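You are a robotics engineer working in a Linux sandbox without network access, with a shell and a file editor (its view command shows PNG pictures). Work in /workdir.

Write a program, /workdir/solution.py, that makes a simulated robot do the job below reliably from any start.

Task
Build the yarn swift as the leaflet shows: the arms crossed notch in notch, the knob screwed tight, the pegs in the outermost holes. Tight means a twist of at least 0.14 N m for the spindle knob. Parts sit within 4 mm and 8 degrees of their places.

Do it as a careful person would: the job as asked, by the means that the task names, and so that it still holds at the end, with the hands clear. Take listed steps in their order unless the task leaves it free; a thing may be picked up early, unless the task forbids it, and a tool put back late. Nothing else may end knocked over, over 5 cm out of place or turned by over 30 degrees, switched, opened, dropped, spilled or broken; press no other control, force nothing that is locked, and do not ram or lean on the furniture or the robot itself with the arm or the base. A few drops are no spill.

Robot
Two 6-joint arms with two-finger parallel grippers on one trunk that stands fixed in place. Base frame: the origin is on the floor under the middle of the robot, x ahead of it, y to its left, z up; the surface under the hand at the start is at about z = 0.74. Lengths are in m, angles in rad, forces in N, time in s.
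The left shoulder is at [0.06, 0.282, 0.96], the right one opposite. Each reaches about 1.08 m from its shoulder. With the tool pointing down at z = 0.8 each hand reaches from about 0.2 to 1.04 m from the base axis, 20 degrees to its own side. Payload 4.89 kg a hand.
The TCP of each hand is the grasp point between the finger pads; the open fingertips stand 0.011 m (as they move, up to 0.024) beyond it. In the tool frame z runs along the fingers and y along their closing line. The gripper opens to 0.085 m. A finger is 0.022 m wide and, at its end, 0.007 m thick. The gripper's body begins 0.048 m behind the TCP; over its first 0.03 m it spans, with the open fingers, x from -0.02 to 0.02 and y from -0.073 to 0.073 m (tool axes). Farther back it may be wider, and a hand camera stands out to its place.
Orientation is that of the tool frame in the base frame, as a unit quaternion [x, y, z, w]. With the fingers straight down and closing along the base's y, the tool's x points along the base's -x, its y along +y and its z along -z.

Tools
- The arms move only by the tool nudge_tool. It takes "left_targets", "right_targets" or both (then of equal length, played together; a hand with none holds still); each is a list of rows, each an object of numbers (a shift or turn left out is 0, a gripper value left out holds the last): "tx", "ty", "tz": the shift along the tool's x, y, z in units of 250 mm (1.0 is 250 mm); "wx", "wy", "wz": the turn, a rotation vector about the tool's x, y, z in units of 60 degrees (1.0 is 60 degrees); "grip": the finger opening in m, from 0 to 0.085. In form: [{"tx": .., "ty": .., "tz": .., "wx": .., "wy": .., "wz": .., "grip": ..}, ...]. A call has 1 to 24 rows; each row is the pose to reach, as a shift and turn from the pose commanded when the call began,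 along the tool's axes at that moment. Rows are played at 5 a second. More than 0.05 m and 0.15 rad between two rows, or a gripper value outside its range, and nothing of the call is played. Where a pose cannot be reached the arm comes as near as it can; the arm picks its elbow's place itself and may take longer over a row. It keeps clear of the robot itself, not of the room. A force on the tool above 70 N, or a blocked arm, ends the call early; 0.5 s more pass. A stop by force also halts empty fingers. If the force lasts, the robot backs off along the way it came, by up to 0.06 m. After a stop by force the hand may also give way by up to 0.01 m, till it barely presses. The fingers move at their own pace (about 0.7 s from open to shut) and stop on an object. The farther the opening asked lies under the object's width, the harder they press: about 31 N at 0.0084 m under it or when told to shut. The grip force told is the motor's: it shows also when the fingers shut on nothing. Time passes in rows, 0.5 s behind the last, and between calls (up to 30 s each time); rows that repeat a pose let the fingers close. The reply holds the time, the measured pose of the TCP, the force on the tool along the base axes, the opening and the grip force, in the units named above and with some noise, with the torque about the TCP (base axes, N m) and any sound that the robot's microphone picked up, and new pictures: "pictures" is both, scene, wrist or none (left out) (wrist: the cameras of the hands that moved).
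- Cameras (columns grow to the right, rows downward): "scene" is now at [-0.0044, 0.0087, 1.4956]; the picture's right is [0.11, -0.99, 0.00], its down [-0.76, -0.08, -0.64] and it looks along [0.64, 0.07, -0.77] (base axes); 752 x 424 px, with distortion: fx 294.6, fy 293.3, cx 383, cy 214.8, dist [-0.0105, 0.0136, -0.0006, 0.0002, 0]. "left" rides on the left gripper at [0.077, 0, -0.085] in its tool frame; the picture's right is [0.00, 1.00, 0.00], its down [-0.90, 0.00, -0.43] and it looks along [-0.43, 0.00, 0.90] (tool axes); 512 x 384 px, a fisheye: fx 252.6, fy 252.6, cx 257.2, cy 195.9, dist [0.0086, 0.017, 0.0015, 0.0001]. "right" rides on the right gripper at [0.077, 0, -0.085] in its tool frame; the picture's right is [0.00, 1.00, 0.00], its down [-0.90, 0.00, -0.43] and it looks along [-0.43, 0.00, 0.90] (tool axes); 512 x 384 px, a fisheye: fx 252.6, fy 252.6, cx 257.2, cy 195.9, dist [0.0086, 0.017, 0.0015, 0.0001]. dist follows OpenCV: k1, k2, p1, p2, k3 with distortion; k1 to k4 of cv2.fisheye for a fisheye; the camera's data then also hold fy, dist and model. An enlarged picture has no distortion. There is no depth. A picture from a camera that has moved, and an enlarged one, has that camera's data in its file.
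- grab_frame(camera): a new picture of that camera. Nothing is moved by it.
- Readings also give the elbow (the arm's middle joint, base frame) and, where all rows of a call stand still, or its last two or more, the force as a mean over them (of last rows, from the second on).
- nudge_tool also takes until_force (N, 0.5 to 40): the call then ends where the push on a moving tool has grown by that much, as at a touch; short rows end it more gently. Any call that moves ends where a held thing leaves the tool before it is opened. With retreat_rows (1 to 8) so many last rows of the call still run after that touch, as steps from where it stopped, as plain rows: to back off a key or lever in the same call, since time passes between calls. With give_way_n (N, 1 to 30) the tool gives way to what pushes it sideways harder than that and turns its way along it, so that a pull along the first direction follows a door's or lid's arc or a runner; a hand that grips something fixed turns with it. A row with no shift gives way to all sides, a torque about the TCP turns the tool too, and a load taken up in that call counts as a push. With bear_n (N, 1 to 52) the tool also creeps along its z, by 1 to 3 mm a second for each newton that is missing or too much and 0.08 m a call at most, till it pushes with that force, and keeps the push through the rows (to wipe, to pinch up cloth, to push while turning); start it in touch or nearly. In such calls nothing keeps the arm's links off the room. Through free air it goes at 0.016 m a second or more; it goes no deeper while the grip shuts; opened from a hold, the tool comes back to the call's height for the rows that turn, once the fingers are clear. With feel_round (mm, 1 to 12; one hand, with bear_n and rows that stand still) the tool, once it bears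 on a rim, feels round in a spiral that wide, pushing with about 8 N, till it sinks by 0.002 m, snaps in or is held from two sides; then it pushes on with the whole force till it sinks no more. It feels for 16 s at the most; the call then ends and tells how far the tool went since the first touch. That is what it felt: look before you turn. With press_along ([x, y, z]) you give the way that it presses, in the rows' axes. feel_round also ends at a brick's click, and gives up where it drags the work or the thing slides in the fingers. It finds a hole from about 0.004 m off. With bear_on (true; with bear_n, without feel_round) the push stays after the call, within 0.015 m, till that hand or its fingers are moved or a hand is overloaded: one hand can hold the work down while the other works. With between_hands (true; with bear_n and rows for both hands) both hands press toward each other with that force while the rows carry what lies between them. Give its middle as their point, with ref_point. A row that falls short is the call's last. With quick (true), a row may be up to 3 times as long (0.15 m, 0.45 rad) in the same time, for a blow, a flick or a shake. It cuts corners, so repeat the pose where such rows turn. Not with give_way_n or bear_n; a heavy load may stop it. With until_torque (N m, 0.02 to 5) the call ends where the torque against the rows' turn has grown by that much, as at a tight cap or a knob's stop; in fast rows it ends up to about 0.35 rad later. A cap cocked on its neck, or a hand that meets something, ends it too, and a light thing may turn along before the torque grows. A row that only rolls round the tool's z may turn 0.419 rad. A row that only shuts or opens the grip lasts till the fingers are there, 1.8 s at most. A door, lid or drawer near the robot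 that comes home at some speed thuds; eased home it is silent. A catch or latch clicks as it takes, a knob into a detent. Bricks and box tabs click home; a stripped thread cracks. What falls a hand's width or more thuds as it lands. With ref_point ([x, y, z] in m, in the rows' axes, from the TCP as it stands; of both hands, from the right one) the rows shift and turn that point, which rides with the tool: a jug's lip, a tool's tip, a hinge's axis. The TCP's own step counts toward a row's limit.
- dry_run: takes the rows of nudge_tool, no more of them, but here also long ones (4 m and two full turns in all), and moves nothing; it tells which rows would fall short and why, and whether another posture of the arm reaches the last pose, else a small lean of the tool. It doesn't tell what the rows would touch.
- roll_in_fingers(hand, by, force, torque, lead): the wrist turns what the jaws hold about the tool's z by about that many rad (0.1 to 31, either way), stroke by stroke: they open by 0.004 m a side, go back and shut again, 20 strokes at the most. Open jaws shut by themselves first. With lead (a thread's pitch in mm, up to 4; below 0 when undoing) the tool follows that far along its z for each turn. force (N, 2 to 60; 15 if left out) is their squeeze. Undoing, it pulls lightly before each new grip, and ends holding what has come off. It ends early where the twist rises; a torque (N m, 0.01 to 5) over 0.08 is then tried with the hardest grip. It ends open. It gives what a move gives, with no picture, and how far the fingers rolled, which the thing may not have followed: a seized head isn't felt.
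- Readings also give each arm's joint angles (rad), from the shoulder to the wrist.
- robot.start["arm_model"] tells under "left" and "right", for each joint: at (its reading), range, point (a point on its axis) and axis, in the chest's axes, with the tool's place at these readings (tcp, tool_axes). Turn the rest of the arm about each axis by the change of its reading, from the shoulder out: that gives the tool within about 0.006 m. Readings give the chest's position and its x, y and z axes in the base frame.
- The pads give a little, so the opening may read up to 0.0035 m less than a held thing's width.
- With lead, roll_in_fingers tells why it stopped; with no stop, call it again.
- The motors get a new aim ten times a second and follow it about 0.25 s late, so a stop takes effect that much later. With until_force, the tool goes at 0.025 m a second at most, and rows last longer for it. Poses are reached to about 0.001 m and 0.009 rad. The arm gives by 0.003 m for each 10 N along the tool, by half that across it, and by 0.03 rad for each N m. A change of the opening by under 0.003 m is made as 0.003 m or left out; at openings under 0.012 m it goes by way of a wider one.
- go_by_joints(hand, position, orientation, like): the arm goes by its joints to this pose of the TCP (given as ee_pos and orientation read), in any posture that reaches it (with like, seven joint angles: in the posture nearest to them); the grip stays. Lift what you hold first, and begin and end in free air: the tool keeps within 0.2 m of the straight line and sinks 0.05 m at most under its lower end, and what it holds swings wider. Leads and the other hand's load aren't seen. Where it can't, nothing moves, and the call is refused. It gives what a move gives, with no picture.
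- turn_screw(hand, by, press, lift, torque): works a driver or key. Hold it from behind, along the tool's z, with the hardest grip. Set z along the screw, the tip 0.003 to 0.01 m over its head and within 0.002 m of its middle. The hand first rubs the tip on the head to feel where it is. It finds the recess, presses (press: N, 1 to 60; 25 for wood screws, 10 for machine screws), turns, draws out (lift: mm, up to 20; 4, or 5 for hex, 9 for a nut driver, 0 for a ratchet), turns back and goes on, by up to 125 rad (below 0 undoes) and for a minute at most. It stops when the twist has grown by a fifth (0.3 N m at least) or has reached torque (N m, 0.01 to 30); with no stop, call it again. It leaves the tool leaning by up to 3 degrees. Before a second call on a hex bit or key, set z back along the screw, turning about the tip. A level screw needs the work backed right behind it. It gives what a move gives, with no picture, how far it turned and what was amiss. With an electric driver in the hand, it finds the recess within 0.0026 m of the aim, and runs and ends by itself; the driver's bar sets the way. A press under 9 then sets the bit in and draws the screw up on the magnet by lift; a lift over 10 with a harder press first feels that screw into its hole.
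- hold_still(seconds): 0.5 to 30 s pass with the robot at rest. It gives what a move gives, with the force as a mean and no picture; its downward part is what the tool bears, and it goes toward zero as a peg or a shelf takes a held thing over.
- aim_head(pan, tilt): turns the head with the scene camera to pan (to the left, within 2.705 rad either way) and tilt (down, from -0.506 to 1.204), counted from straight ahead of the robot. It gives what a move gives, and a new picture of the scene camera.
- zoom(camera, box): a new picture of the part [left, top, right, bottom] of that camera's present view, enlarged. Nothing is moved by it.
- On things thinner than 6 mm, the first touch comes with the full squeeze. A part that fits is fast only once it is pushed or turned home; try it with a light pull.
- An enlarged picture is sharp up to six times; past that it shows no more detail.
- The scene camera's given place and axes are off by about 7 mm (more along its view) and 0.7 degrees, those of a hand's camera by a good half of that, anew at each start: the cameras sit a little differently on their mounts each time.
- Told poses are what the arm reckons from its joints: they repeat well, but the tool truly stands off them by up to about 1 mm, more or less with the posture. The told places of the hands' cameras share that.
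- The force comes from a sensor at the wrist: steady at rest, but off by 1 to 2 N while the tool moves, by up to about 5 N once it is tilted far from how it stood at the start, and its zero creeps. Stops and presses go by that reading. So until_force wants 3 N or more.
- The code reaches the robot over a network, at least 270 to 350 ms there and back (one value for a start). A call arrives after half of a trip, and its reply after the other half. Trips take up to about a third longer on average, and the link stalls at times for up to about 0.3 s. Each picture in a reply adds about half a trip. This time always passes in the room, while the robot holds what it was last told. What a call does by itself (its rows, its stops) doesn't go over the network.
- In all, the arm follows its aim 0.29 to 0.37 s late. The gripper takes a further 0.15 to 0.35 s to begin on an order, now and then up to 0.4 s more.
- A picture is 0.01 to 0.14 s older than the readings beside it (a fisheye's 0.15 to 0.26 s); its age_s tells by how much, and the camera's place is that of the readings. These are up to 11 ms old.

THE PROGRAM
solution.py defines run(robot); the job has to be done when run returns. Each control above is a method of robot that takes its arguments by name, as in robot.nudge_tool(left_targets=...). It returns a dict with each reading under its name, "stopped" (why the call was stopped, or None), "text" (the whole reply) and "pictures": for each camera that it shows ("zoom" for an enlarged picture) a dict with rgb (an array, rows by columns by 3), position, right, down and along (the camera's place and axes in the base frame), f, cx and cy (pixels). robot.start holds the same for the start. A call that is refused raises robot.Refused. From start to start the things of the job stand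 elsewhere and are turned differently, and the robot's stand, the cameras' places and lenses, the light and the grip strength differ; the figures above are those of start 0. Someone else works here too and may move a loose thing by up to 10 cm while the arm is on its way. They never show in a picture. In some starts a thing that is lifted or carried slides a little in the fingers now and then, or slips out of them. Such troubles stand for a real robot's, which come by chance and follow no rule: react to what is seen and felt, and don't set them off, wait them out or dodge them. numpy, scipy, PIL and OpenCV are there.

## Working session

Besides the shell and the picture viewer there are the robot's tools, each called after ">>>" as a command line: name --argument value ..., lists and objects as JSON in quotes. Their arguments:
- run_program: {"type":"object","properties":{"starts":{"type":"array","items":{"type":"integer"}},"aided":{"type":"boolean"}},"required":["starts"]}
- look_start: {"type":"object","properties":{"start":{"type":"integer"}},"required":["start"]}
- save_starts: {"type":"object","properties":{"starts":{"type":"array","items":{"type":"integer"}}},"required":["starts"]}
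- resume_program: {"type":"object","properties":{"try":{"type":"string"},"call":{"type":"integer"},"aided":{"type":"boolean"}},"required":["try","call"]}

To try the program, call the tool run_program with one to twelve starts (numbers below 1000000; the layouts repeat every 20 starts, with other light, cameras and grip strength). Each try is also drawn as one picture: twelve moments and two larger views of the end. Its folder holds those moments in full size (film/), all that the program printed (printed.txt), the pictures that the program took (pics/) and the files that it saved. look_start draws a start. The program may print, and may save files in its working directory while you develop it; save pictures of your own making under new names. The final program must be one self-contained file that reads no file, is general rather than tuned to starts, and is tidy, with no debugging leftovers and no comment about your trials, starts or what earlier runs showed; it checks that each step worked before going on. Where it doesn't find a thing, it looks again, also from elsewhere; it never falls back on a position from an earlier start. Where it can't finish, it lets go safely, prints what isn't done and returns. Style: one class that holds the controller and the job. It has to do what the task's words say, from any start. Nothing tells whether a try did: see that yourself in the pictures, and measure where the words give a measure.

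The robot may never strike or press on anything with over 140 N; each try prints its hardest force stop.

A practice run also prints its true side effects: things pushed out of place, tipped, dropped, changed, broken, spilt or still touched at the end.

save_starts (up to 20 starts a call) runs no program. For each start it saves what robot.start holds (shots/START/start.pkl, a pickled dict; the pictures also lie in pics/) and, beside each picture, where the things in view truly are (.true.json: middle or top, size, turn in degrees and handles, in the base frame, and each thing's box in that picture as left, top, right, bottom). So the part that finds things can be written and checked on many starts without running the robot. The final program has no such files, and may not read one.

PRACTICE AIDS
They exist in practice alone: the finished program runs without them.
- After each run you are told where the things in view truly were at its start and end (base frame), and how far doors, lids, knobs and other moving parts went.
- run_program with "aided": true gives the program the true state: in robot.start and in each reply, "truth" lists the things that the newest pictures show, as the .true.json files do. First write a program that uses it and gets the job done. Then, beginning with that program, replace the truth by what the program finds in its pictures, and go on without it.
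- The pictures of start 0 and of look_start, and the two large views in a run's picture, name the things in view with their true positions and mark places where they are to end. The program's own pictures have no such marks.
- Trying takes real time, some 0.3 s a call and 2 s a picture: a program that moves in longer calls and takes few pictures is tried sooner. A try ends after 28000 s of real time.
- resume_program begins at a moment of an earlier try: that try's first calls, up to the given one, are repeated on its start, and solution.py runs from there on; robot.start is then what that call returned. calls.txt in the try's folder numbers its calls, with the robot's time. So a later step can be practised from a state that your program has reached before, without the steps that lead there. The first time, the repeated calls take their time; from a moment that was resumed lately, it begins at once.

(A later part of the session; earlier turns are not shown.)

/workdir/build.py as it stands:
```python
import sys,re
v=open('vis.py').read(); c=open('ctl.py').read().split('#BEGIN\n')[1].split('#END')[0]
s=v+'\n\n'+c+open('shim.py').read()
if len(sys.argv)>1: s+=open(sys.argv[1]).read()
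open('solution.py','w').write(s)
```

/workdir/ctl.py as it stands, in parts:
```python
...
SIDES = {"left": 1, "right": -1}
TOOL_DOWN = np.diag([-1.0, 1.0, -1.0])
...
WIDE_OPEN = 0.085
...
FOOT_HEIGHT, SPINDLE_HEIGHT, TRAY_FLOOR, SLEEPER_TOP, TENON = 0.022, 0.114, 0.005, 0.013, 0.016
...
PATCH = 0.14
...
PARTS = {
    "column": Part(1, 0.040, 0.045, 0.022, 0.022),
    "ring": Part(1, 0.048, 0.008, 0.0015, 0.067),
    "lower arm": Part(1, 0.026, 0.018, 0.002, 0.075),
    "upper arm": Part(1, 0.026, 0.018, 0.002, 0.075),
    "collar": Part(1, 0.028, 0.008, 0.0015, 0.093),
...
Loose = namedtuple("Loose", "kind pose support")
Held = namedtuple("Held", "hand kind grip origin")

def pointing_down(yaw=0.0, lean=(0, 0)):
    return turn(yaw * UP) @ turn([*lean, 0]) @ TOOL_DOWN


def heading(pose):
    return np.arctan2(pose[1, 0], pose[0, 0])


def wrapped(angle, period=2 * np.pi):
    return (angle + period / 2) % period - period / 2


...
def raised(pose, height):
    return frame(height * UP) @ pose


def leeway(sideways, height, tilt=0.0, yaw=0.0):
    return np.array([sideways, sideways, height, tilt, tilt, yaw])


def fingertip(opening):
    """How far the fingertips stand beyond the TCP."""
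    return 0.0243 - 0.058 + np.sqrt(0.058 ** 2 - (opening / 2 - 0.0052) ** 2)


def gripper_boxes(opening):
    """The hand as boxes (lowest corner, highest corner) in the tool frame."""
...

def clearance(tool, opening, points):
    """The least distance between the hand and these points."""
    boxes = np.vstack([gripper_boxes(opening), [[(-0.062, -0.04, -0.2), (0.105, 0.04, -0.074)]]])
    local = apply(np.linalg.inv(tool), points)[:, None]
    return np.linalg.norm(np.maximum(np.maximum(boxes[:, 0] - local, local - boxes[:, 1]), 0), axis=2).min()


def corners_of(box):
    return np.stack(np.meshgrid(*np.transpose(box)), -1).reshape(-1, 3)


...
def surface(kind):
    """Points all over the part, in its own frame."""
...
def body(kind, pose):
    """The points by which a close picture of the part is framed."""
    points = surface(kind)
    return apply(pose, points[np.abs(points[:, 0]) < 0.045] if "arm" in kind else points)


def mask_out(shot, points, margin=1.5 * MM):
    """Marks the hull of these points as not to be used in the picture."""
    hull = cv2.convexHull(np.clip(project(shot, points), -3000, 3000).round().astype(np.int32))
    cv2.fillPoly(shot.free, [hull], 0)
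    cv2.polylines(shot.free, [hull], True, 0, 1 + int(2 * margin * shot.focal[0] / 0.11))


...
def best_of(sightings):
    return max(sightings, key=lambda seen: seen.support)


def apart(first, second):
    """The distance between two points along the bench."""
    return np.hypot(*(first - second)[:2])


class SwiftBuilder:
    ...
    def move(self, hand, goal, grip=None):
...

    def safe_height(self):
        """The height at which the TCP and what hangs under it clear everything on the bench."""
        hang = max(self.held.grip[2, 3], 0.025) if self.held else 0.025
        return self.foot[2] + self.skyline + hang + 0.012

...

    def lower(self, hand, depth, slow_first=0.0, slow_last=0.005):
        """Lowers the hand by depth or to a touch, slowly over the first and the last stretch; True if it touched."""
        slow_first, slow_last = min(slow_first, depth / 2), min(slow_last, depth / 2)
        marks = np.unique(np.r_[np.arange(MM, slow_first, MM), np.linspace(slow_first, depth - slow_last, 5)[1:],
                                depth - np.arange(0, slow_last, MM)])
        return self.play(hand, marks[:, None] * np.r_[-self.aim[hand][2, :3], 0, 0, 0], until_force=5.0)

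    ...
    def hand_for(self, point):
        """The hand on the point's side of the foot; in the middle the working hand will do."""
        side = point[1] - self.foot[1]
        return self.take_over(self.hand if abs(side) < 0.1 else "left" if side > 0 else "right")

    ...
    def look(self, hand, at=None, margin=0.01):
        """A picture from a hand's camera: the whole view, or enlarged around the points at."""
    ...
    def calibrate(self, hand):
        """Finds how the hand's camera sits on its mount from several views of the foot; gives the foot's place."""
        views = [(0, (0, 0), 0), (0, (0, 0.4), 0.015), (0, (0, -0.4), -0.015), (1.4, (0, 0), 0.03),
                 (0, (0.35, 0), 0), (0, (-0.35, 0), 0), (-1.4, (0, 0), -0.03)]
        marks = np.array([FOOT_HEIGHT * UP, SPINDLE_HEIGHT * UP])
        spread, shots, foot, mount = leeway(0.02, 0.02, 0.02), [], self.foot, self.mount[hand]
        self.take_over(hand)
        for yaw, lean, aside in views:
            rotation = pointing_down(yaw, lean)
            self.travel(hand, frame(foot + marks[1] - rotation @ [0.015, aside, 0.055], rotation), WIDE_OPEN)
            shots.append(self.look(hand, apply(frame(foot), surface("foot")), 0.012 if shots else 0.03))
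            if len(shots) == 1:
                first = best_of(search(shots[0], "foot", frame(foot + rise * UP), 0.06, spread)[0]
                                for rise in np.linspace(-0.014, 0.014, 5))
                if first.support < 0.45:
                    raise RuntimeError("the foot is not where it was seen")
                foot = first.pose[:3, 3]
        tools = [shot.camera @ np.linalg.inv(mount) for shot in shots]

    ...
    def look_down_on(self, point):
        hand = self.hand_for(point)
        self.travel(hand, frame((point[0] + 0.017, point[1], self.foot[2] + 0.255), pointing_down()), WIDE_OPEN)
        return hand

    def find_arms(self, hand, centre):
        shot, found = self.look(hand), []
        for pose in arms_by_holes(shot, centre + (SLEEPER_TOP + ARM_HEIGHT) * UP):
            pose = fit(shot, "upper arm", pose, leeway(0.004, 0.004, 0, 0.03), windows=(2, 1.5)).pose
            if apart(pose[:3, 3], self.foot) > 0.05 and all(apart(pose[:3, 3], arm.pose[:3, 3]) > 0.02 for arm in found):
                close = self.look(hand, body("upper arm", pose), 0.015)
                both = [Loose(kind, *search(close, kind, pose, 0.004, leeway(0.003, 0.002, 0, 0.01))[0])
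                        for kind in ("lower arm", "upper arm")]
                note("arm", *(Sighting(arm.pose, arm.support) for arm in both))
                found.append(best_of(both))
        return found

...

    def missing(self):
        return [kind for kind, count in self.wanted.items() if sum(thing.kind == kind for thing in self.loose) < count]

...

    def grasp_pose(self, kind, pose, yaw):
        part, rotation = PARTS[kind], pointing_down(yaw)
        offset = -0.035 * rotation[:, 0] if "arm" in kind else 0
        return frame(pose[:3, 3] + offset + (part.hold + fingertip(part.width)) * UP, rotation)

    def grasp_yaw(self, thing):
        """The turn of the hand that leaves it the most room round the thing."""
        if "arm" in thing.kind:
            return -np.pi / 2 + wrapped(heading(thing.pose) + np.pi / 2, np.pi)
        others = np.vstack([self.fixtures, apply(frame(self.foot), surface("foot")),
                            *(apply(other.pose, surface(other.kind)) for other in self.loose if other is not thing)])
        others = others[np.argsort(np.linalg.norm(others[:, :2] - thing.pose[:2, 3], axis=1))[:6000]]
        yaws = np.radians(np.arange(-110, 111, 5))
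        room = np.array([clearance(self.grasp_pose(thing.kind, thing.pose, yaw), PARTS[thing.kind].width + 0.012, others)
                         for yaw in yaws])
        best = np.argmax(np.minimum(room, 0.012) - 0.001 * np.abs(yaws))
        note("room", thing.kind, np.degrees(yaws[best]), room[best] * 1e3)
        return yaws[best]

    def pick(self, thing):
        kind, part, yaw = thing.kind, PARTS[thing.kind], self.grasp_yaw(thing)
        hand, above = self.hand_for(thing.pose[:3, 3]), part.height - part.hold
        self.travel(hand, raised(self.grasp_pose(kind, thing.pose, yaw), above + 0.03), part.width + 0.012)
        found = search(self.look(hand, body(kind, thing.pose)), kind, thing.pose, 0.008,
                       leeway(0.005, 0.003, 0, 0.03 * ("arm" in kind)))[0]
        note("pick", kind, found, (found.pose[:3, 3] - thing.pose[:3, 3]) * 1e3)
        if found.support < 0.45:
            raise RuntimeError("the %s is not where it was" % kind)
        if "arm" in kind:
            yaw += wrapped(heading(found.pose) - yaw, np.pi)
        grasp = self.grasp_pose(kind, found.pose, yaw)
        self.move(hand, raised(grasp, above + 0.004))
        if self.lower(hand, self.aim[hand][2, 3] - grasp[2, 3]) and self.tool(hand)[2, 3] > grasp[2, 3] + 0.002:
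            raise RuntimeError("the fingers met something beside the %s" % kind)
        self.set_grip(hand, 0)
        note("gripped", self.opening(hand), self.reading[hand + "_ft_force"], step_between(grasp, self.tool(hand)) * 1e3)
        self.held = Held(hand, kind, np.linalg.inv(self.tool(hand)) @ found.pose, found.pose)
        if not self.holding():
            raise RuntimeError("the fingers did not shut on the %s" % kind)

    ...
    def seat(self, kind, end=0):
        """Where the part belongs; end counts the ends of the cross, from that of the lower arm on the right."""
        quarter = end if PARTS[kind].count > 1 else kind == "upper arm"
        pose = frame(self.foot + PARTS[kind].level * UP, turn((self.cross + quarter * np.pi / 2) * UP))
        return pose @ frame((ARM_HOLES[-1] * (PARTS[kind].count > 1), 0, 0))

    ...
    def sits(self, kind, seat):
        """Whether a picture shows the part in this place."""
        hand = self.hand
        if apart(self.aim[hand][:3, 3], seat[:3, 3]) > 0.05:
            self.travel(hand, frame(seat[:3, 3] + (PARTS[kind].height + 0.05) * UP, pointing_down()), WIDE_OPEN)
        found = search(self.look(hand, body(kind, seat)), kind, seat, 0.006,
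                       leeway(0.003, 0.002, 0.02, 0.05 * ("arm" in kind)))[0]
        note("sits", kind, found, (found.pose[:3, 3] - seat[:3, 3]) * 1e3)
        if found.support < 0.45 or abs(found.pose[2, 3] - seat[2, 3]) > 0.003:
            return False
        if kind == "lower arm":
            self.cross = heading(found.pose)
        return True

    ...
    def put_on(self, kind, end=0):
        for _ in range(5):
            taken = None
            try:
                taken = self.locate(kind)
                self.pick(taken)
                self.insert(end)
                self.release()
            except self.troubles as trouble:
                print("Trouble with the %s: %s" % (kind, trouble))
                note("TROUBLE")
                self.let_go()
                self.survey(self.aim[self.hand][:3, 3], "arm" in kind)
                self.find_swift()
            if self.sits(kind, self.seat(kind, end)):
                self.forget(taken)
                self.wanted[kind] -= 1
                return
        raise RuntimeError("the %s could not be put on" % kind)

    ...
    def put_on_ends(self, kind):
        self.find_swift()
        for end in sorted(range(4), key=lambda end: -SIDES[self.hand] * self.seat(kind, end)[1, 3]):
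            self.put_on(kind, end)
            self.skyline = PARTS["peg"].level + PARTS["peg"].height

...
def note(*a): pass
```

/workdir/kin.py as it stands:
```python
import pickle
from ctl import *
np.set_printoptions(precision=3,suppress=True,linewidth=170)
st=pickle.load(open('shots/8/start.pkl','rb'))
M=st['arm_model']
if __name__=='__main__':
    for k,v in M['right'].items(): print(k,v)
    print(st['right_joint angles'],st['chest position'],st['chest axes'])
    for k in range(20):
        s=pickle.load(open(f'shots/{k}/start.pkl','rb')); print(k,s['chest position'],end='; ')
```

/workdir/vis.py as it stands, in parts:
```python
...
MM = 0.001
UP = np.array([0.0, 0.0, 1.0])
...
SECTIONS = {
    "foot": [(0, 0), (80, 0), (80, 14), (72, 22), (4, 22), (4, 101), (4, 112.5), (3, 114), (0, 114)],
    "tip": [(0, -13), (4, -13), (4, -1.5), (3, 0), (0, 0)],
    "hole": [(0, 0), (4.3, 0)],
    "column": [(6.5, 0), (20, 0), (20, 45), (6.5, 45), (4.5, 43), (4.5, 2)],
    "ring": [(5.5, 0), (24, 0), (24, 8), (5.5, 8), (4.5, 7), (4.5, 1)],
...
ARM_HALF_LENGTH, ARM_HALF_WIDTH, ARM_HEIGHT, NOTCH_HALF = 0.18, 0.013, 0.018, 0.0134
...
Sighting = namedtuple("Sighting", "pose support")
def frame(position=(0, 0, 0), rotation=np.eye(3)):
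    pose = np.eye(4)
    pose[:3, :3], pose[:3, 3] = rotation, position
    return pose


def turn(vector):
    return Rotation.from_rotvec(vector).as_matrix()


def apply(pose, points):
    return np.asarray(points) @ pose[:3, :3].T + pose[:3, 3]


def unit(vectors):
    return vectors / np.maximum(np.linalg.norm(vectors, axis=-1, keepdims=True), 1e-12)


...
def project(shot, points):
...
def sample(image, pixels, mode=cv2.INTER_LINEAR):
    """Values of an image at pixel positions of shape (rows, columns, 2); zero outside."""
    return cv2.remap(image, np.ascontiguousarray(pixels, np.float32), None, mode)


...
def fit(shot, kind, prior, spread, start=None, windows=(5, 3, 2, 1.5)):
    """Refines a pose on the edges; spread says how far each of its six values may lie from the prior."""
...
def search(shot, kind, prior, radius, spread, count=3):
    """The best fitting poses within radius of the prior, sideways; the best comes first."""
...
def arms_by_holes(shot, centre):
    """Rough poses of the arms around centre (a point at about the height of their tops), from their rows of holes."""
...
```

```bash
cd /workdir; python3 - <<'E'
s=open('ctl.py').read()
def rep(a,b,cnt=1):
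    global s
    assert s.count(a)>=1,a
    s=s.replace(a,b)
def between(a,b,new):
    global s
    i=s.index(a); j=s.index(b,i); s=s[:i]+new+s[j:]
rep('''def pointing_down(yaw=0.0, lean=(0, 0)):
    return turn(yaw * UP) @ turn([*lean, 0]) @ TOOL_DOWN
''','''def pointing_down(yaw=0.0, tilt=0.0, roll=0.0):
    """The tool pointing down; at yaw 0 its camera is on the robot's side, and a tilt points it outward."""
    return turn(yaw * UP) @ turn([roll, -tilt, 0]) @ TOOL_DOWN


def shoulder(hand):
    return np.array([0.06, SIDES[hand] * 0.42, 0.96])


def reachable(hand, tool):
    """Whether upper arm and forearm span the way to the wrist with a little to spare."""
    wrist = apply(tool, (0, 0, -0.242)) - shoulder(hand)
    azimuth = np.arctan2(wrist[1], wrist[0]) + SIDES[hand] * np.arcsin(0.134 / max(np.hypot(*wrist[:2]), 0.134))
    normal = np.array([-np.sin(azimuth), np.cos(azimuth), 0])
    span = wrist - normal * (normal @ wrist) - 0.1 * unit(np.cross(tool[:3, 2], normal))
    return 0.2 < np.linalg.norm(span) < 0.805
''')
between("def clearance(tool","def corners_of",'''def hand_boxes(opening):
    """The gripper's boxes and one for the wrist with its camera."""
    return np.vstack([gripper_boxes(opening), [[(-0.062, -0.04, -0.2), (0.105, 0.04, -0.074)]]])


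def clearance(tool, opening, points):
    """The least distance between the hand and these points."""
    boxes, local = hand_boxes(opening), apply(np.linalg.inv(tool), points)[:, None]
    return np.linalg.norm(np.maximum(np.maximum(boxes[:, 0] - local, local - boxes[:, 1]), 0), axis=2).min()


''')
rep('''def mask_out(shot''','''def grasp_pose(kind, pose, yaw, tilt=0.0):
    part, rotation = PARTS[kind], pointing_down(yaw, tilt)
    pivot = pose[:3, 3] + (part.hold + 0.014) * UP
    return frame(pivot + rotation @ [-0.035 * ("arm" in kind), 0, 0.014 - fingertip(part.width)], rotation)


def mask_out(shot''')
between("    def safe_height(self):","    def lower(self",'''    def overhead(self, tool, held=None):
        """The tool pose, raised if need be so that the hand and what it holds clear everything on the bench."""
        points = [corners_of(box) for box in hand_boxes(0.01)]
        if held:
            points.append(apply(held.grip, surface(held.kind)))
        return raised(tool, max(self.foot[2] + self.skyline + 0.012 - apply(tool, np.vstack(points))[:, 2].min(), 0))

    def rise(self, hand):
        over = self.overhead(self.aim[hand], self.held)
        if over[2, 3] > self.aim[hand][2, 3] + 2 * MM:
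            self.move(hand, over)

    def travel(self, hand, goal, grip=None):
        self.rise(hand)
        over = self.overhead(goal, self.held)
        self.move(hand, over, grip)
        if over[2, 3] > goal[2, 3]:
            self.move(hand, goal)

    def view_from(self, hand, goal):
        """Goes with open fingers to this pose, or as near to it as the arm reaches."""
        inward = unit((shoulder(hand) - goal[:3, 3]) * [1, 1, 0])
        poses = [frame(way * inward) @ goal for way in np.arange(0, 0.3, 0.01)]
        self.travel(hand, next((pose for pose in poses if reachable(hand, self.overhead(pose))), goal), WIDE_OPEN)

''')
between("        views = [(0, (0, 0), 0)","        marks = np","""        views = [(0, 0, 0, 0), (0, -0.4, 0, 0.015), (0, 0.45, 0, -0.015), (1.4, 0, 0, 0.03),
                 (0, 0, 0.35, 0), (0, 0, -0.35, 0), (-1.4, 0, 0, -0.03)]
""")
between("        for yaw, lean, aside in views:","            shots.append(","""        azimuth = np.arctan2(*(foot - shoulder(hand))[1::-1])
        for yaw, tilt, roll, aside in views:
            rotations = [pointing_down(azimuth + yaw, share * tilt, share * roll) for share in (1, 0.7, 0.4, 0)]
            poses = [frame(foot + marks[1] - rotation @ [0.015, aside, 0.055], rotation) for rotation in rotations]
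            self.view_from(hand, next((pose for pose in poses if reachable(hand, pose)), poses[-1]))
""")
rep("self.travel(hand, frame((point[0] + 0.017, point[1], self.foot[2] + 0.255), pointing_down()), WIDE_OPEN)","self.view_from(hand, frame((point[0] + 0.017, point[1], self.foot[2] + 0.255), pointing_down()))")
between("    def find_arms(self","    def missing(self",'''    def known(self, kinds, pose):
        return next((thing for thing in self.loose
                     if thing.kind in kinds and apart(thing.pose[:3, 3], pose[:3, 3]) < 0.006), None)

    def find_arms(self, hand, centre):
        shot, kinds, seen = self.look(hand), ("lower arm", "upper arm"), []
        for pose in arms_by_holes(shot, centre + (SLEEPER_TOP + ARM_HEIGHT) * UP):
            pose = fit(shot, "upper arm", pose, leeway(0.004, 0.004, 0, 0.03), windows=(2, 1.5)).pose
            if apart(pose[:3, 3], self.foot) < 0.05 or any(apart(pose[:3, 3], arm.pose[:3, 3]) < 0.02 for arm in seen):
                continue
            arm = self.known(kinds, pose)
            if not arm or abs(wrapped(heading(arm.pose) - heading(pose), np.pi)) > 0.02:
                close = self.look(hand, body("upper arm", pose), 0.015)
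                arm = best_of(Loose(kind, *search(close, kind, pose, 0.004, leeway(0.003, 0.002, 0, 0.01))[0])
                              for kind in kinds)
                note("arm", arm.kind, Sighting(*arm[1:]))
            if arm.support > 0.5:
                seen.append(arm)
        return seen

    def find_turned(self, hand, centre):
        shot = self.look(hand, centre + corners_of([(-PATCH, -PATCH, 0), (PATCH, PATCH, 0)]), 0.015)
        hints = [Loose(kind, *hint) for kind, count in self.wanted.items() if count and kind in SECTIONS
                 for hint in search(shot, kind, frame(centre + TRAY_FLOOR * UP), PATCH, leeway(1, 0.004), count + 4)
                 if hint.support > 0.42 and apart(hint.pose[:3, 3], self.foot) > 0.085]
        seen = []
        for kind, pose, support in sorted(hints, key=lambda hint: (not self.known([hint.kind], hint.pose), -hint.support)):
            thing, points = self.known([kind], pose), body(kind, pose)
            if not thing and sample(shot.free, project(shot, points)[None], cv2.INTER_NEAREST).mean() > 0.4:
                thing = Loose(kind, *search(self.look(hand, points), kind, pose, 0.004, leeway(0.004, 0.004))[0])
                note("  checked", kind, round(support, 2), Sighting(*thing[1:]))
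            if thing and thing.support > 0.55 and not any(thing is other for other in seen):
                seen.append(thing)
                mask_out(shot, points)
        return seen

    def survey(self, point, arms):
        """Looks over the bench around point for loose parts, with or without the arms; gives those it sees."""
        centre = np.r_[point[:2], self.foot[2]]
        hand = self.look_down_on(centre)
        seen = self.find_turned(hand, centre) + (self.find_arms(hand, centre) if arms else [])
        self.loose = seen + [thing for thing in self.loose
                             if all(apart(thing.pose[:3, 3], other.pose[:3, 3]) > 0.015 for other in seen)]
        return seen

    def patches(self):
        """Places from which the bench around the foot is seen piece by piece, those beside it first."""
        rows = ((-0.06, (0.34, -0.34)), (-0.18, (0,)), (-0.06, (-0.2, -0.5, 0.2, 0.5)),
                (-0.2, (0.48, 0.25, -0.25, -0.48)), (0.06, (-0.48, -0.25, 0, 0.25, 0.48)))
        return [self.foot + [x, y, 0] for x, ys in rows for y in ys]

''')
between("    def grasp_pose(self","    def pick(self",'''    def grasp_tilt(self, hand, kind, end):
        """The least tilt of the hand on the part with which the arm reaches the part's place."""
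        _, target, mouth = self.target(kind, end)
        over = frame(apply(target, mouth) + [0.015, 0, 0.02])
        for tilt in np.arange(0, 0.65, 0.1) if PARTS[kind].hold > 0.02 else ():
            tool = grasp_pose(kind, over, 0, tilt)
            if reachable(hand, self.overhead(tool, Held(hand, kind, np.linalg.inv(tool) @ over, over))):
                return tilt
        return 0.0

    def grasp_yaw(self, hand, thing, tilt):
        """The turn of the hand that leaves it the most room round the thing."""
        kind, pose, _ = thing
        if "arm" in kind:
            return -np.pi / 2 + wrapped(heading(pose) + np.pi / 2, np.pi)
        others = np.vstack([self.fixtures, apply(frame(self.foot), surface("foot")),
                            *(apply(other.pose, surface(other.kind)) for other in self.loose if other is not thing)])
        others = others[np.argsort(np.linalg.norm(others[:, :2] - pose[:2, 3], axis=1))[:8000]]

        def merit(yaw):
            tool = grasp_pose(kind, pose, yaw, tilt)
            room = clearance(tool, PARTS[kind].width + 0.012, others)
            return min(room, 0.012) - 0.001 * abs(yaw) + reachable(hand, raised(tool, 0.15))

        yaw = max(np.radians(np.arange(-110, 111, 5)), key=merit)
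        note("room", kind, np.degrees(yaw), tilt, (merit(yaw) - 1) * 1e3)
        return yaw

''')
rep('''    def pick(self, thing):
        kind, part, yaw = thing.kind, PARTS[thing.kind], self.grasp_yaw(thing)
        hand, above = self.hand_for(thing.pose[:3, 3]), part.height - part.hold
''','''    def pick(self, thing, end):
        kind, part, hand = thing.kind, PARTS[thing.kind], self.hand_for(thing.pose[:3, 3])
        tilt = self.grasp_tilt(hand, kind, end)
        yaw, above = self.grasp_yaw(hand, thing, tilt), part.height - part.hold + 0.012 * tilt
''')
rep("raised(self.grasp_pose(kind, thing.pose, yaw), above + 0.03)","raised(grasp_pose(kind, thing.pose, yaw, tilt), above + 0.03)")
rep("self.grasp_pose(kind, found.pose, yaw)","grasp_pose(kind, found.pose, yaw, tilt)")
rep("self.grasp_pose(","grasp_pose(")
rep("self.pick(taken)","self.pick(taken, end)")
rep("self.travel(hand, frame(seat[:3, 3] + (PARTS[kind].height + 0.05) * UP, pointing_down()), WIDE_OPEN)","self.view_from(hand, frame(seat[:3, 3] + (PARTS[kind].height + 0.05) * UP, pointing_down()))")
rep("if apart(self.aim[hand][:3, 3], seat[:3, 3]) > 0.05:","if apart(self.aim[hand][:3, 3], seat[:3, 3]) > 0.05 or self.aim[hand][2, 3] > seat[2, 3] + 0.16:")
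rep('''        for end in sorted(range(4), key=lambda end: -SIDES[self.hand] * self.seat(kind, end)[1, 3]):
''','''        across = SIDES[self.hand] * np.array([0.3 * np.sign(self.foot[1]), 1, 0])
        for end in sorted(range(4), key=lambda end: -across @ self.seat(kind, end)[:3, 3]):
''')
open('ctl.py','w').write(s)
E
cat > t6.py <<'E'
from kin import *
def fk(h,q):
    m=M[h]; T=np.eye(4)
    for p,a,q0,qq in zip(m['point'],m['axis'],m['at'],q):
        R=turn(np.array(a)*(qq-q0)); T=T@frame(np.array(p)-R@p,R)
    return frame((0,0,.96))@T@frame(m['tcp'],np.array(m['tool_axes']).T)
rng=np.random.default_rng(0)
for h in SIDES:
    for e in (0.25,0.33,0.36,0.45):
        r=[]
        for k in range(200):
            q=np.array(M[h]['at'])+rng.uniform(-.6,.6,7); q[3]=e; q[1]=rng.uniform(.8,1.3)
            r.append(reachable(h,fk(h,q)))
        print(h,e,np.mean(r))
E
python3 t6.py; python3 build.py; python3 -c "import solution"
```

```text
left 0.25 0.0
left 0.33 0.0
left 0.36 1.0
left 0.45 1.0
right 0.25 0.0
right 0.33 0.0
right 0.36 1.0
right 0.45 1.0
```

>>> run_program --starts '[8,0,15,7]'

```text
start 8: the program ran to its end; ended at 1057 s after 411 calls; force stops 0; side effects: none; picture: runs/009_start8/film.png
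truly, at the start (base frame, m): swift foot middle [0.76, 0.038, 0.797], turned -90.0 degrees; spindle column middle [0.643, 0.333, 0.767], turned -86.0 degrees; thrust ring middle [0.637, 0.432, 0.749], turned -86.0 degrees; nylon collar middle [0.626, -0.196, 0.749], turned -177.0 degrees; swift arm middle [0.557, 0.035, 0.762], turned -88.0 degrees; swift arm middle [0.607, 0.037, 0.762], turned -88.0 degrees; swift peg middle [0.727, 0.433, 0.791], turned -86.0 degrees; yarn roller middle [0.807, 0.439, 0.772], turned -86.0 degrees; swift peg middle [0.733, 0.344, 0.791], turned -86.0 degrees; yarn roller middle [0.813, 0.349, 0.772], turned -86.0 degrees; swift peg middle [0.7, -0.247, 0.791], turned -90.0 degrees; yarn roller middle [0.799, -0.291, 0.772], turned 6.0 degrees; swift peg middle [0.7, -0.337, 0.791], turned -90.0 degrees; yarn roller middle [0.669, -0.294, 0.772], turned -23.0 degrees; spindle knob middle [0.604, -0.323, 0.757], turned -25.0 degrees; swift peg tray middle [0.7, -0.292, 0.751], turned -90.0 degrees
truly, at the end (base frame, m): swift foot middle [0.76, 0.038, 0.797], turned -90.0 degrees; spindle column middle [0.759, 0.038, 0.784], turned -88.0 degrees; thrust ring middle [0.759, 0.038, 0.811], turned -88.0 degrees; nylon collar middle [0.76, 0.038, 0.837], turned -86.0 degrees; swift arm middle [0.759, 0.038, 0.824], turned -91.0 degrees; swift arm middle [0.759, 0.037, 0.824], turned -1.0 degrees; swift peg middle [0.726, 0.434, 0.791], turned -75.0 degrees; yarn roller middle [0.807, 0.439, 0.772], turned -86.0 degrees; swift peg middle [0.732, 0.345, 0.791], turned -69.0 degrees; yarn roller middle [0.813, 0.349, 0.772], turned -86.0 degrees; swift peg middle [0.594, 0.041, 0.861], turned -92.0 degrees; yarn roller middle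 [0.799, -0.291, 0.772], turned 6.0 degrees; swift peg middle [0.756, -0.128, 0.861], turned -91.0 degrees; yarn roller middle [0.669, -0.294, 0.772], turned -23.0 degrees; spindle knob middle [0.76, 0.038, 0.854], turned -24.0 degrees; spindle parts tray middle [0.73, 0.389, 0.751], turned -86.0 degrees
 3.5 ] h 0.1 s 0.70> change [ 0.34  0.2  -0.54 -1.13 19.03  0.04] open 0.0115
#346 target arm end <[923.59  35.52 832.49] ax [-0.  0.] h -0.6 s 0.90> [-0.88 -0.63  0.03]
#348 inserted 6.8278174163710625 [2.6, -1.0, 2.8] [0.17, 0.0, 0.04]
#352 in hand peg <[934.05  35.2  851.89] ax [13.73  1.36] h 0.1 s 0.70> change [ 0.31  0.08 -0.56  0.49 10.97  0.02] open 0.0115
#352 target arm end <[923.8   34.97 832.48] ax [-0.  0.] h -0.8 s 0.86> [-0.66 -0.54  0.01]
#354 inserted 3.324919146575067 [1.1, -0.7, 0.0] [0.1, 0.15, 0.04]
#358 in hand peg <[935.06  35.42 852.81] ax [-0.09 -0.27] h 0.1 s 0.74> change [ 0.42  0.03 -0.39  0.62  1.5  -0.  ] open 0.0115
#358 target arm end <[924.15  34.48 832.49] ax [-0.  0.] h -1.0 s 0.88> [-0.29 -0.48  0.02]
#360 inserted 5.60720762499034 [2.3, -0.9, 3.2] [0.15, 0.02, 0.04]
Trouble with the peg: the peg does not go home
#360 TROUBLE
#370 foot <[758.97  37.1  739.44] ax [0. 0.] h -0.0 s 0.45>
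#370 cross <[758.65  36.39 814.27] ax [ 0. -0.] h -1.1 s 0.85>
#372 sits peg <[924.87  32.74 817.15] ax [6.08 6.11] h -1.1 s 0.09> [ 0.43 -1.97  0.68]
#374 room peg 0.0 0.4 12.00000000000001
#377 pick peg <[725.82 434.82 746.78] ax [-0.  0.] h 0.0 s 0.72> [-0.98  0.99  1.17]
#380 gripped 0.0115 [1.1, -1.3, 0.2] [0.37 0.37 0.25 0.4  1.29 1.96]
#384 in hand peg <[934.23  34.45 850.67] ax [21.98  5.29] h 0.0 s 0.70> change [ 0.75  0.15 -1.1  -3.83 20.25  0.02] open 0.0115
#384 target arm end <[923.49  34.14 832.49] ax [-0.  0.] h -1.2 s 0.89> [-0.95 -0.57  0.02]
#386 inserted 6.158778815825716 [2.3, -0.8, 2.5] [0.09, -0.14, 0.0]
#390 in hand peg <[934.22  34.69 849.1 ] ax [ 6.21 -2.47] h -0.0 s 0.70> change [ 0.33  0.15 -2.98  1.86  4.01  0.  ] open 0.0115
#390 target arm end <[923.62  34.13 832.49] ax [-0.  0.] h -1.1 s 0.88> [-0.81  0.01  0.02]
#392 inserted 6.676988428268582 [0.7, -0.6, 3.2] [0.12, 0.1, 0.01]
#396 in hand peg <[933.85  34.48 851.9 ] ax [ 9.96 -2.1 ] h 0.0 s 0.71> change [ 0.19  0.   -0.42 -0.14  6.51 -0.02] open 0.0115
#396 target arm end <[923.84  33.65 832.49] ax [-0.  0.] h -1.1 s 0.87> [-0.59 -0.47  0.02]
#398 inserted 4.1033826567576925 [1.1, -0.9, -0.1] [0.13, 0.06, 0.04]
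Trouble with the peg: the peg does not go home
#398 TROUBLE
#408 foot <[758.79  37.33 739.44] ax [ 0. -0.] h -0.0 s 0.46>
#408 cross <[758.44  36.57 814.19] ax [ 0. -0.] h -1.2 s 0.86>
#410 sits peg <[927.94  37.39 817.02] ax [-2.76  2.51] h -1.2 s 0.11> [3.5  2.72 0.55]
Stopped: the peg could not be put on. Not done: pegs, rollers.
real 1976 cpu 77

start 0: the program ran to its end; ended at 819 s after 318 calls; force stops 0; side effects: none; picture: runs/009_start0/film.png
truly, at the start (base frame, m): swift foot middle [0.66, 0.088, 0.797], turned -90.0 degrees; spindle column middle [0.521, 0.422, 0.767], turned -101.0 degrees; thrust ring middle [0.541, 0.52, 0.749], turned -101.0 degrees; nylon collar middle [0.537, -0.332, 0.749], turned -180.0 degrees; swift arm middle [0.459, 0.085, 0.762], turned -87.0 degrees; swift arm middle [0.509, 0.088, 0.762], turned -87.0 degrees; swift peg middle [0.628, 0.498, 0.791], turned -101.0 degrees; yarn roller middle [0.707, 0.482, 0.772], turned -101.0 degrees; swift peg middle [0.611, 0.41, 0.791], turned -101.0 degrees; yarn roller middle [0.689, 0.394, 0.772], turned -101.0 degrees; swift peg middle [0.593, -0.216, 0.791], turned -87.0 degrees; yarn roller middle [0.724, -0.249, 0.772], turned 9.0 degrees; swift peg middle [0.598, -0.306, 0.791], turned -87.0 degrees; yarn roller middle [0.641, -0.287, 0.772], turned -86.0 degrees; spindle knob middle [0.526, -0.272, 0.757], turned -40.0 degrees; spindle parts tray middle [0.619, 0.454, 0.751], turned -101.0 degrees
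truly, at the end (base frame, m): swift foot middle [0.66, 0.088, 0.797], turned -90.0 degrees; spindle column middle [0.66, 0.088, 0.784], turned -102.0 degrees; thrust ring middle [0.66, 0.088, 0.811], turned -101.0 degrees; nylon collar middle [0.66, 0.088, 0.837], turned -159.0 degrees; swift arm middle [0.659, 0.088, 0.824], turned -90.0 degrees; swift arm middle [0.659, 0.088, 0.824], turned 0.0 degrees; swift peg middle [0.66, 0.252, 0.861], turned -102.0 degrees; yarn roller middle [0.66, 0.252, 0.866], turned -101.0 degrees; swift peg middle [0.824, 0.088, 0.861], turned -105.0 degrees; yarn roller middle [0.823, 0.087, 0.866], turned -102.0 degrees; swift peg middle [0.494, 0.089, 0.861], turned -87.0 degrees; yarn roller middle [0.493, 0.089, 0.866], turned 10.0 degrees; swift peg middle [0.659, -0.077, 0.861], turned -87.0 degrees; yarn roller middle [0.659, -0.077, 0.866], turned -86.0 degrees; spindle knob middle [0.66, 0.088, 0.854], turned -34.0 degrees; spindle parts tray middle [0.619, 0.454, 0.751], turned -101.0 degrees
h -0.0 s 0.43>
#252 cross <[658.84  87.61 814.64] ax [ 0. -0.] h -0.2 s 0.78>
#254 room roller 0.0 0.0 12.00000000000001
#257 pick roller <[705.73 482.09 744.87] ax [-0. -0.] h 0.0 s 0.93> [-0.33 -0.63  0.03]
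#260 gripped 0.0312 [0.6, 0.1, 0.3] [-0.22 -0.24 -0.34  4.   -2.    6.  ]
#263 in hand roller <[674.98 253.   925.09] ax [-0.25  3.18] h 0.1 s 0.93> change [ 0.28 -0.37  0.42 -4.47 -0.72 -0.  ] open 0.0312
#263 target peg <[659.12 252.39 816.84] ax [-1.17 -0.26] h 89.8 s 0.75> [-1.33 -0.68 -0.  ]
#265 inserted -0.5470004693096664 [0.3, -0.1, 0.2] [0.04, 0.04, 0.04]
#268 sits roller <[658.77 252.43 839.42] ax [-0.71 -0.22] h 90.2 s 0.84> [-0.35 -0.61  0.58]
#270 room roller 0.0 0.0 12.00000000000001
#273 pick roller <[688.23 393.94 745.09] ax [-0. -0.] h -0.0 s 0.93> [-0.33 -0.41  0.16]
#276 gripped 0.0312 [0.3, 0.0, 0.5] [-0.31  0.01  0.08  4.   -2.    6.  ]
#279 in hand roller <[838.43  87.87 925.07] ax [-0.26  4.09] h 0.1 s 0.92> change [ 0.08 -0.15  0.17 -5.48 -1.67 -0.01] open 0.0312
#279 target peg <[823.72  87.72 816.83] ax [-2.54  0.55] h 0.2 s 0.80> [-1.26 -0.93 -0.01]
#281 inserted -0.37431557665701387 [0.6, -0.3, 0.4] [0.05, 0.06, 0.03]
#284 sits roller <[823.07  87.23 838.86] ax [-0.57 -0.11] h -0.1 s 0.84> [-1.69 -0.49  0.02]
#287 room roller 0.0 0.0 12.00000000000001
#290 pick roller <[ 723.46 -248.48  745.31] ax [-0.  0.] h -0.0 s 0.89> [-0.16 -0.07  0.22]
#293 gripped 0.0312 [0.4, 0.3, 1.1] [ 0.06  0.28 -0.2  -4.    4.   -4.  ]
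#296 in hand roller <[509.02  87.55 926.94] ax [7.65 7.11] h -0.0 s 0.88> change [ -0.02  -0.1    0.13 -11.16   0.5   -0.08] open 0.0312
#296 target peg <[494.21  88.62 816.83] ax [-4.85  4.88] h 179.9 s 0.63> [-0.98  0.66 -0.01]
#298 inserted 0.49970385286368657 [0.5, 0.0, 0.8] [-0.02, 0.07, 0.01]
#301 sits roller <[492.61  88.69 838.97] ax [-0.56  1.09] h 179.8 s 0.81> [-2.15  0.07  0.13]
#303 room roller 0.0 0.0 12.00000000000001
#306 pick roller <[ 640.18 -287.15  744.94] ax [-0. -0.] h -0.0 s 0.89> [-0.32 -0.13 -0.3 ]
#309 gripped 0.0317 [0.3, 0.0, 0.5] [-0.32  0.15  0.22 -6.    6.   -4.  ]
#312 in hand roller <[674.63 -76.88 925.19] ax [1.94 3.36] h 0.1 s 0.89> change [ 0.22 -0.05  0.05 -7.13  0.74 -0.01] open 0.0317
#312 target peg <[659.26 -77.22 816.83] ax [-4.55  4.1 ] h -90.2 s 0.60> [-0.34  0.09 -0.01]
#314 inserted -0.34711011017596327 [0.0, -0.2, 1.2] [0.0, -0.01, 0.02]
#317 sits roller <[658.45 -76.62 839.07] ax [-0.18  0.55] h -90.2 s 0.82> [-0.8   0.33  0.23]
The swift is built.
real 1601 cpu 63

start 15: the program ran to its end; ended at 847 s after 327 calls; force stops 0; side effects: none; picture: runs/009_start15/film.png
truly, at the start (base frame, m): swift foot middle [0.56, -0.012, 0.797], turned -90.0 degrees; spindle column middle [0.404, 0.268, 0.767], turned -90.0 degrees; thrust ring middle [0.404, 0.368, 0.749], turned -90.0 degrees; nylon collar middle [0.41, -0.253, 0.749], turned -74.0 degrees; swift arm middle [0.369, -0.012, 0.762], turned -92.0 degrees; swift arm middle [0.419, -0.013, 0.762], turned -92.0 degrees; swift peg middle [0.494, 0.363, 0.791], turned -90.0 degrees; yarn roller middle [0.574, 0.364, 0.772], turned -90.0 degrees; swift peg middle [0.494, 0.273, 0.791], turned -90.0 degrees; yarn roller middle [0.574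, 0.274, 0.772], turned -90.0 degrees; swift peg middle [0.5, -0.297, 0.791], turned -90.0 degrees; yarn roller middle [0.525, -0.204, 0.767], turned 115.0 degrees; swift peg middle [0.5, -0.387, 0.791], turned -90.0 degrees; yarn roller middle [0.619, -0.363, 0.772], turned -70.0 degrees; spindle knob middle [0.382, -0.423, 0.757], turned 170.0 degrees; spindle parts tray middle [0.494, 0.318, 0.751], turned -90.0 degrees
truly, at the end (base frame, m): swift foot middle [0.56, -0.012, 0.797], turned -90.0 degrees; spindle column middle [0.56, -0.012, 0.784], turned -90.0 degrees; thrust ring middle [0.56, -0.012, 0.811], turned -90.0 degrees; nylon collar middle [0.56, -0.012, 0.837], turned 11.0 degrees; swift arm middle [0.56, -0.012, 0.824], turned -90.0 degrees; swift arm middle [0.56, -0.012, 0.824], turned 0.0 degrees; swift peg middle [0.56, 0.153, 0.861], turned -90.0 degrees; yarn roller middle [0.56, 0.153, 0.866], turned -90.0 degrees; swift peg middle [0.395, -0.013, 0.861], turned -90.0 degrees; yarn roller middle [0.396, -0.013, 0.866], turned -90.0 degrees; swift peg middle [0.725, -0.011, 0.861], turned -90.0 degrees; yarn roller middle [0.725, -0.01, 0.866], turned 113.0 degrees; swift peg middle [0.56, -0.176, 0.861], turned -90.0 degrees; yarn roller middle [0.561, -0.176, 0.866], turned -67.0 degrees; spindle knob middle [0.56, -0.012, 0.854], turned 169.0 degrees; swift peg tray middle [0.5, -0.342, 0.751], turned -90.0 degrees
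] h -0.0 s 0.40>
#261 cross <[560.27 -12.6  815.03] ax [ 0. -0.] h 0.5 s 0.77>
#263 room roller 0.0 0.0 12.00000000000001
#266 pick roller <[574.59 363.96 745.16] ax [-0. -0.] h -0.0 s 0.91> [-0.62 -0.18  0.41]
#269 gripped 0.0317 [0.0, 0.3, 0.1] [ 0.17 -0.76  0.26  2.   -4.   -4.  ]
#272 in hand roller <[574.22 152.99 925.29] ax [-2.2  -9.43] h 0.0 s 0.89> change [-0.08 -0.23  0.12  6.77 -3.66  0.02] open 0.0317
#272 target peg <[560.18 152.91 816.96] ax [-3.68  0.64] h 90.5 s 0.73> [ 1.05 -0.11 -0.  ]
#274 inserted -0.9766350817507208 [0.1, -0.1, 0.0] [0.03, 0.0, 0.02]
#277 sits roller <[560.51 153.62 839.04] ax [-2.54 -0.33] h 90.0 s 0.81> [0.33 0.54 0.08]
#279 room roller 0.0 0.0 12.00000000000001
#282 pick roller <[574.94 273.7  745.33] ax [-0. -0.] h -0.0 s 0.90> [-0.72 -0.26  0.4 ]
#285 gripped 0.0317 [0.4, -0.3, 0.1] [ 0.03 -0.21  0.43  4.    0.   -2.  ]
#288 in hand roller <[411.1  -11.93 925.44] ax [-2.69 -5.5 ] h 0.1 s 0.90> change [-0.05  0.06  0.01  2.02 -2.62  0.01] open 0.0317
#288 target peg <[395.65 -12.83 816.95] ax [-5.27  1.07] h 180.0 s 0.73> [ 0.08 -0.89 -0.01]
#290 inserted -0.722626999341891 [-0.2, -0.3, -0.1] [0.04, -0.02, 0.02]
#293 sits roller <[395.78 -12.17 839.42] ax [-3.33 -0.21] h -179.7 s 0.78> [0.67 0.67 0.45]
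#296 room roller 0.0 0.0 12.00000000000001
#299 pick roller <[ 525.49 -203.99  740.5 ] ax [-0. -0.] h -0.0 s 0.92> [ 0.31 -0.21 -0.81]
#302 gripped 0.0293 [0.4, 0.8, -0.2] [-0.21  0.49 -0.31 -4.    0.   -2.  ]
#305 in hand roller <[740.69 -11.35 925.12] ax [1.72 6.21] h 0.1 s 0.92> change [-0.24  0.19  0.02 -8.89  0.83 -0.01] open 0.0293
#305 target peg <[724.94 -10.34 816.96] ax [-1.73 -0.32] h 0.3 s 0.75> [-0.32  0.64 -0.  ]
#307 inserted -0.3405240131978404 [0.3, 0.4, -0.4] [-0.07, 0.03, -0.01]
#310 sits roller <[724.74 -10.02 839.16] ax [ 0.01 -0.88] h 0.6 s 0.82> [-0.37  0.32  0.2 ]
#312 room roller 0.0 0.0 12.00000000000001
#315 pick roller <[ 619.   -362.91  745.16] ax [-0. -0.] h -0.0 s 0.94> [-0.06 -0.37 -0.24]
#318 gripped 0.0293 [0.0, 0.5, -0.2] [-0.1  -0.19 -0.35 -6.    2.   -2.  ]
#321 in hand roller <[ 577.23 -177.08  925.64] ax [-4.05  2.92] h 0.1 s 0.91> change [-0.08 -0.34  0.27 -5.65 -3.78  0.01] open 0.0293
#321 target peg <[ 560.25 -176.42  816.96] ax [-1.92  0.51] h -89.4 s 0.74> [-1.61  0.54  0.  ]
#323 inserted -0.824123392513143 [0.3, 0.4, -0.1] [-0.08, 0.02, 0.0]
#326 sits roller <[ 560.58 -175.84  839.58] ax [-0.27 -1.69] h -90.0 s 0.82> [0.32 1.08 0.62]
The swift is built.
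real 1612 cpu 65

start 7: the program ran to its end; ended at 380 s after 181 calls; force stops 0; side effects: none; picture: runs/009_start7/film.png
truly, at the start (base frame, m): swift foot middle [0.61, -0.112, 0.797], turned -90.0 degrees; spindle column middle [0.459, 0.181, 0.767], turned -87.0 degrees; thrust ring middle [0.453, 0.281, 0.749], turned -87.0 degrees; nylon collar middle [0.505, -0.516, 0.749], turned 70.0 degrees; swift arm middle [0.42, -0.111, 0.762], turned -92.0 degrees; swift arm middle [0.47, -0.112, 0.762], turned -92.0 degrees; swift peg middle [0.543, 0.281, 0.791], turned -87.0 degrees; yarn roller middle [0.623, 0.286, 0.772], turned -87.0 degrees; swift peg middle [0.548, 0.191, 0.791], turned -87.0 degrees; yarn roller middle [0.628, 0.196, 0.772], turned -87.0 degrees; swift peg middle [0.543, -0.409, 0.791], turned -87.0 degrees; yarn roller middle [0.465, -0.438, 0.772], turned -106.0 degrees; swift peg middle [0.547, -0.499, 0.791], turned -87.0 degrees; yarn roller middle [0.44, -0.385, 0.772], turned 13.0 degrees; spindle knob middle [0.452, -0.553, 0.757], turned 107.0 degrees; swift peg tray middle [0.545, -0.454, 0.751], turned -87.0 degrees
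truly, at the end (base frame, m): swift foot middle [0.61, -0.112, 0.797], turned -90.0 degrees; spindle column middle [0.61, -0.111, 0.784], turned -83.0 degrees; thrust ring middle [0.61, -0.112, 0.811], turned -87.0 degrees; nylon collar middle [0.505, -0.516, 0.749], turned 70.0 degrees; swift arm middle [0.438, -0.115, 0.766], turned -91.0 degrees; swift arm middle [0.47, -0.112, 0.762], turned -91.0 degrees; swift peg middle [0.543, 0.281, 0.791], turned -87.0 degrees; yarn roller middle [0.623, 0.286, 0.772], turned -87.0 degrees; swift peg middle [0.548, 0.191, 0.791], turned -87.0 degrees; yarn roller middle [0.628, 0.196, 0.772], turned -87.0 degrees; swift peg middle [0.543, -0.409, 0.791], turned -87.0 degrees; yarn roller middle [0.465, -0.438, 0.772], turned -106.0 degrees; swift peg middle [0.547, -0.499, 0.791], turned -87.0 degrees; yarn roller middle [0.44, -0.385, 0.772], turned 13.0 degrees; spindle knob middle [0.452, -0.553, 0.757], turned 107.0 degrees; spindle parts tray middle [0.546, 0.236, 0.751], turned -87.0 degrees
00001
#62 pick column <[458.48 181.42 744.67] ax [-0. -0.] h -0.0 s 0.93> [ 0.08 -0.12  0.33]
#65 gripped 0.04 [0.4, 0.0, 1.2] [ 0.73  0.06 -0.46  0.    2.   -2.  ]
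#68 in hand column <[ 627.03 -111.66  874.04] ax [-3.56  0.86] h -0.1 s 0.89> change [-0.47  0.14  0.26 -0.6  -3.22 -0.  ] open 0.0396
#68 target tip <[ 609.78 -111.78  853.73] ax [ 0. -0.] h -0.0 s 0.82> [0.06 0.   0.01]
#70 inserted 0.21363436026633487 [0.3, -0.2, 1.0] [0.0, 0.02, 0.0]
#73 sits column <[ 610.05 -111.06  762.38] ax [-1.25  0.15] h -90.0 s 0.85> [0.33 0.72 0.66]
#75 room ring 0.0 0.0 12.00000000000001
#78 pick ring <[452.5  281.23 745.15] ax [-0. -0.] h -0.0 s 0.88> [-0.25 -0.28  0.53]
#81 gripped 0.0481 [0.3, 0.3, 0.5] [-0.55 -0.15  0.11 -2.    2.    0.  ]
#84 in hand ring <[ 630.76 -111.74  873.19] ax [-10.26  -0.71] h -0.1 s 0.94> change [  0.27   0.04  -0.46   0.7  -10.54   0.  ] open 0.0481
#84 target tip <[ 609.94 -111.59  853.75] ax [0. 0.] h -0.0 s 0.80> [0.22 0.19 0.03]
#86 inserted -0.1259338360405371 [0.2, 0.4, 0.7] [-0.07, 0.01, 0.01]
#89 sits ring <[ 609.83 -111.63  807.07] ax [-3.93  0.67] h -90.0 s 0.71> [0.12 0.16 0.35]
#92   checked collar 0.43 <[ 421.79 -111.67  745.2 ] ax [0. 0.] h 0.0 s 0.26>
#93   checked collar 0.43 <[ 475.76 -112.41  745.92] ax [-0. -0.] h 0.0 s 0.28>
#97 pick lower arm <[ 419.93 -111.13  753.39] ax [0. 0.] h -91.7 s 0.71> [0.04 0.27 0.46]
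#100 gripped 0.0259 [0.4, 0.4, 1.3] [-0.51 -0.15 -0.25  0.    0.   -3.39]
#101 TEXT nudge_tool stopped in row 5 (left hand): the held thing left the tool; the commanded pose is now the measured one
#101 resync [ 0.6   0.15 -0.27  0.   -0.   -3.39] [ 418.95 -145.72  892.01]
Trouble with the lower arm: stopped in row 5 (left hand): the held thing left the tool; the commanded pose is now the measured one
#101 TROUBLE
#105   checked collar 0.43 <[ 476.85 -110.23  745.13] ax [-0.  0.] h -0.0 s 0.32>
#108 foot <[ 609.29 -112.34  739.69] ax [ 0. -0.] h -0.0 s 0.75>
#111 sits lower arm <[ 605.51 -111.83  813.81] ax [-2.09  2.05] h -88.9 s 0.10> [-4.21 -0.05 -0.91]
#115   checked collar 0.43 <[ 476.17 -112.3   746.12] ax [-0. -0.] h 0.0 s 0.30>
#119   checked collar 0.44 <[ 475.89 -112.72  745.77] ax [-0.  0.] h 0.0 s 0.28>
#158   checked peg 0.45 <[340.03 227.79 744.73] ax [ 0. -0.] h 0.0 s 0.31>
#167   checked knob 0.47 <[532.22 336.87 743.4 ] ax [-0. -0.] h -0.0 s 0.19>
Stopped: no loose lower arm is to be seen. Not done: lower arm, upper arm, collar, knob, tightening the knob, pegs, rollers.
real 570 cpu 85
```

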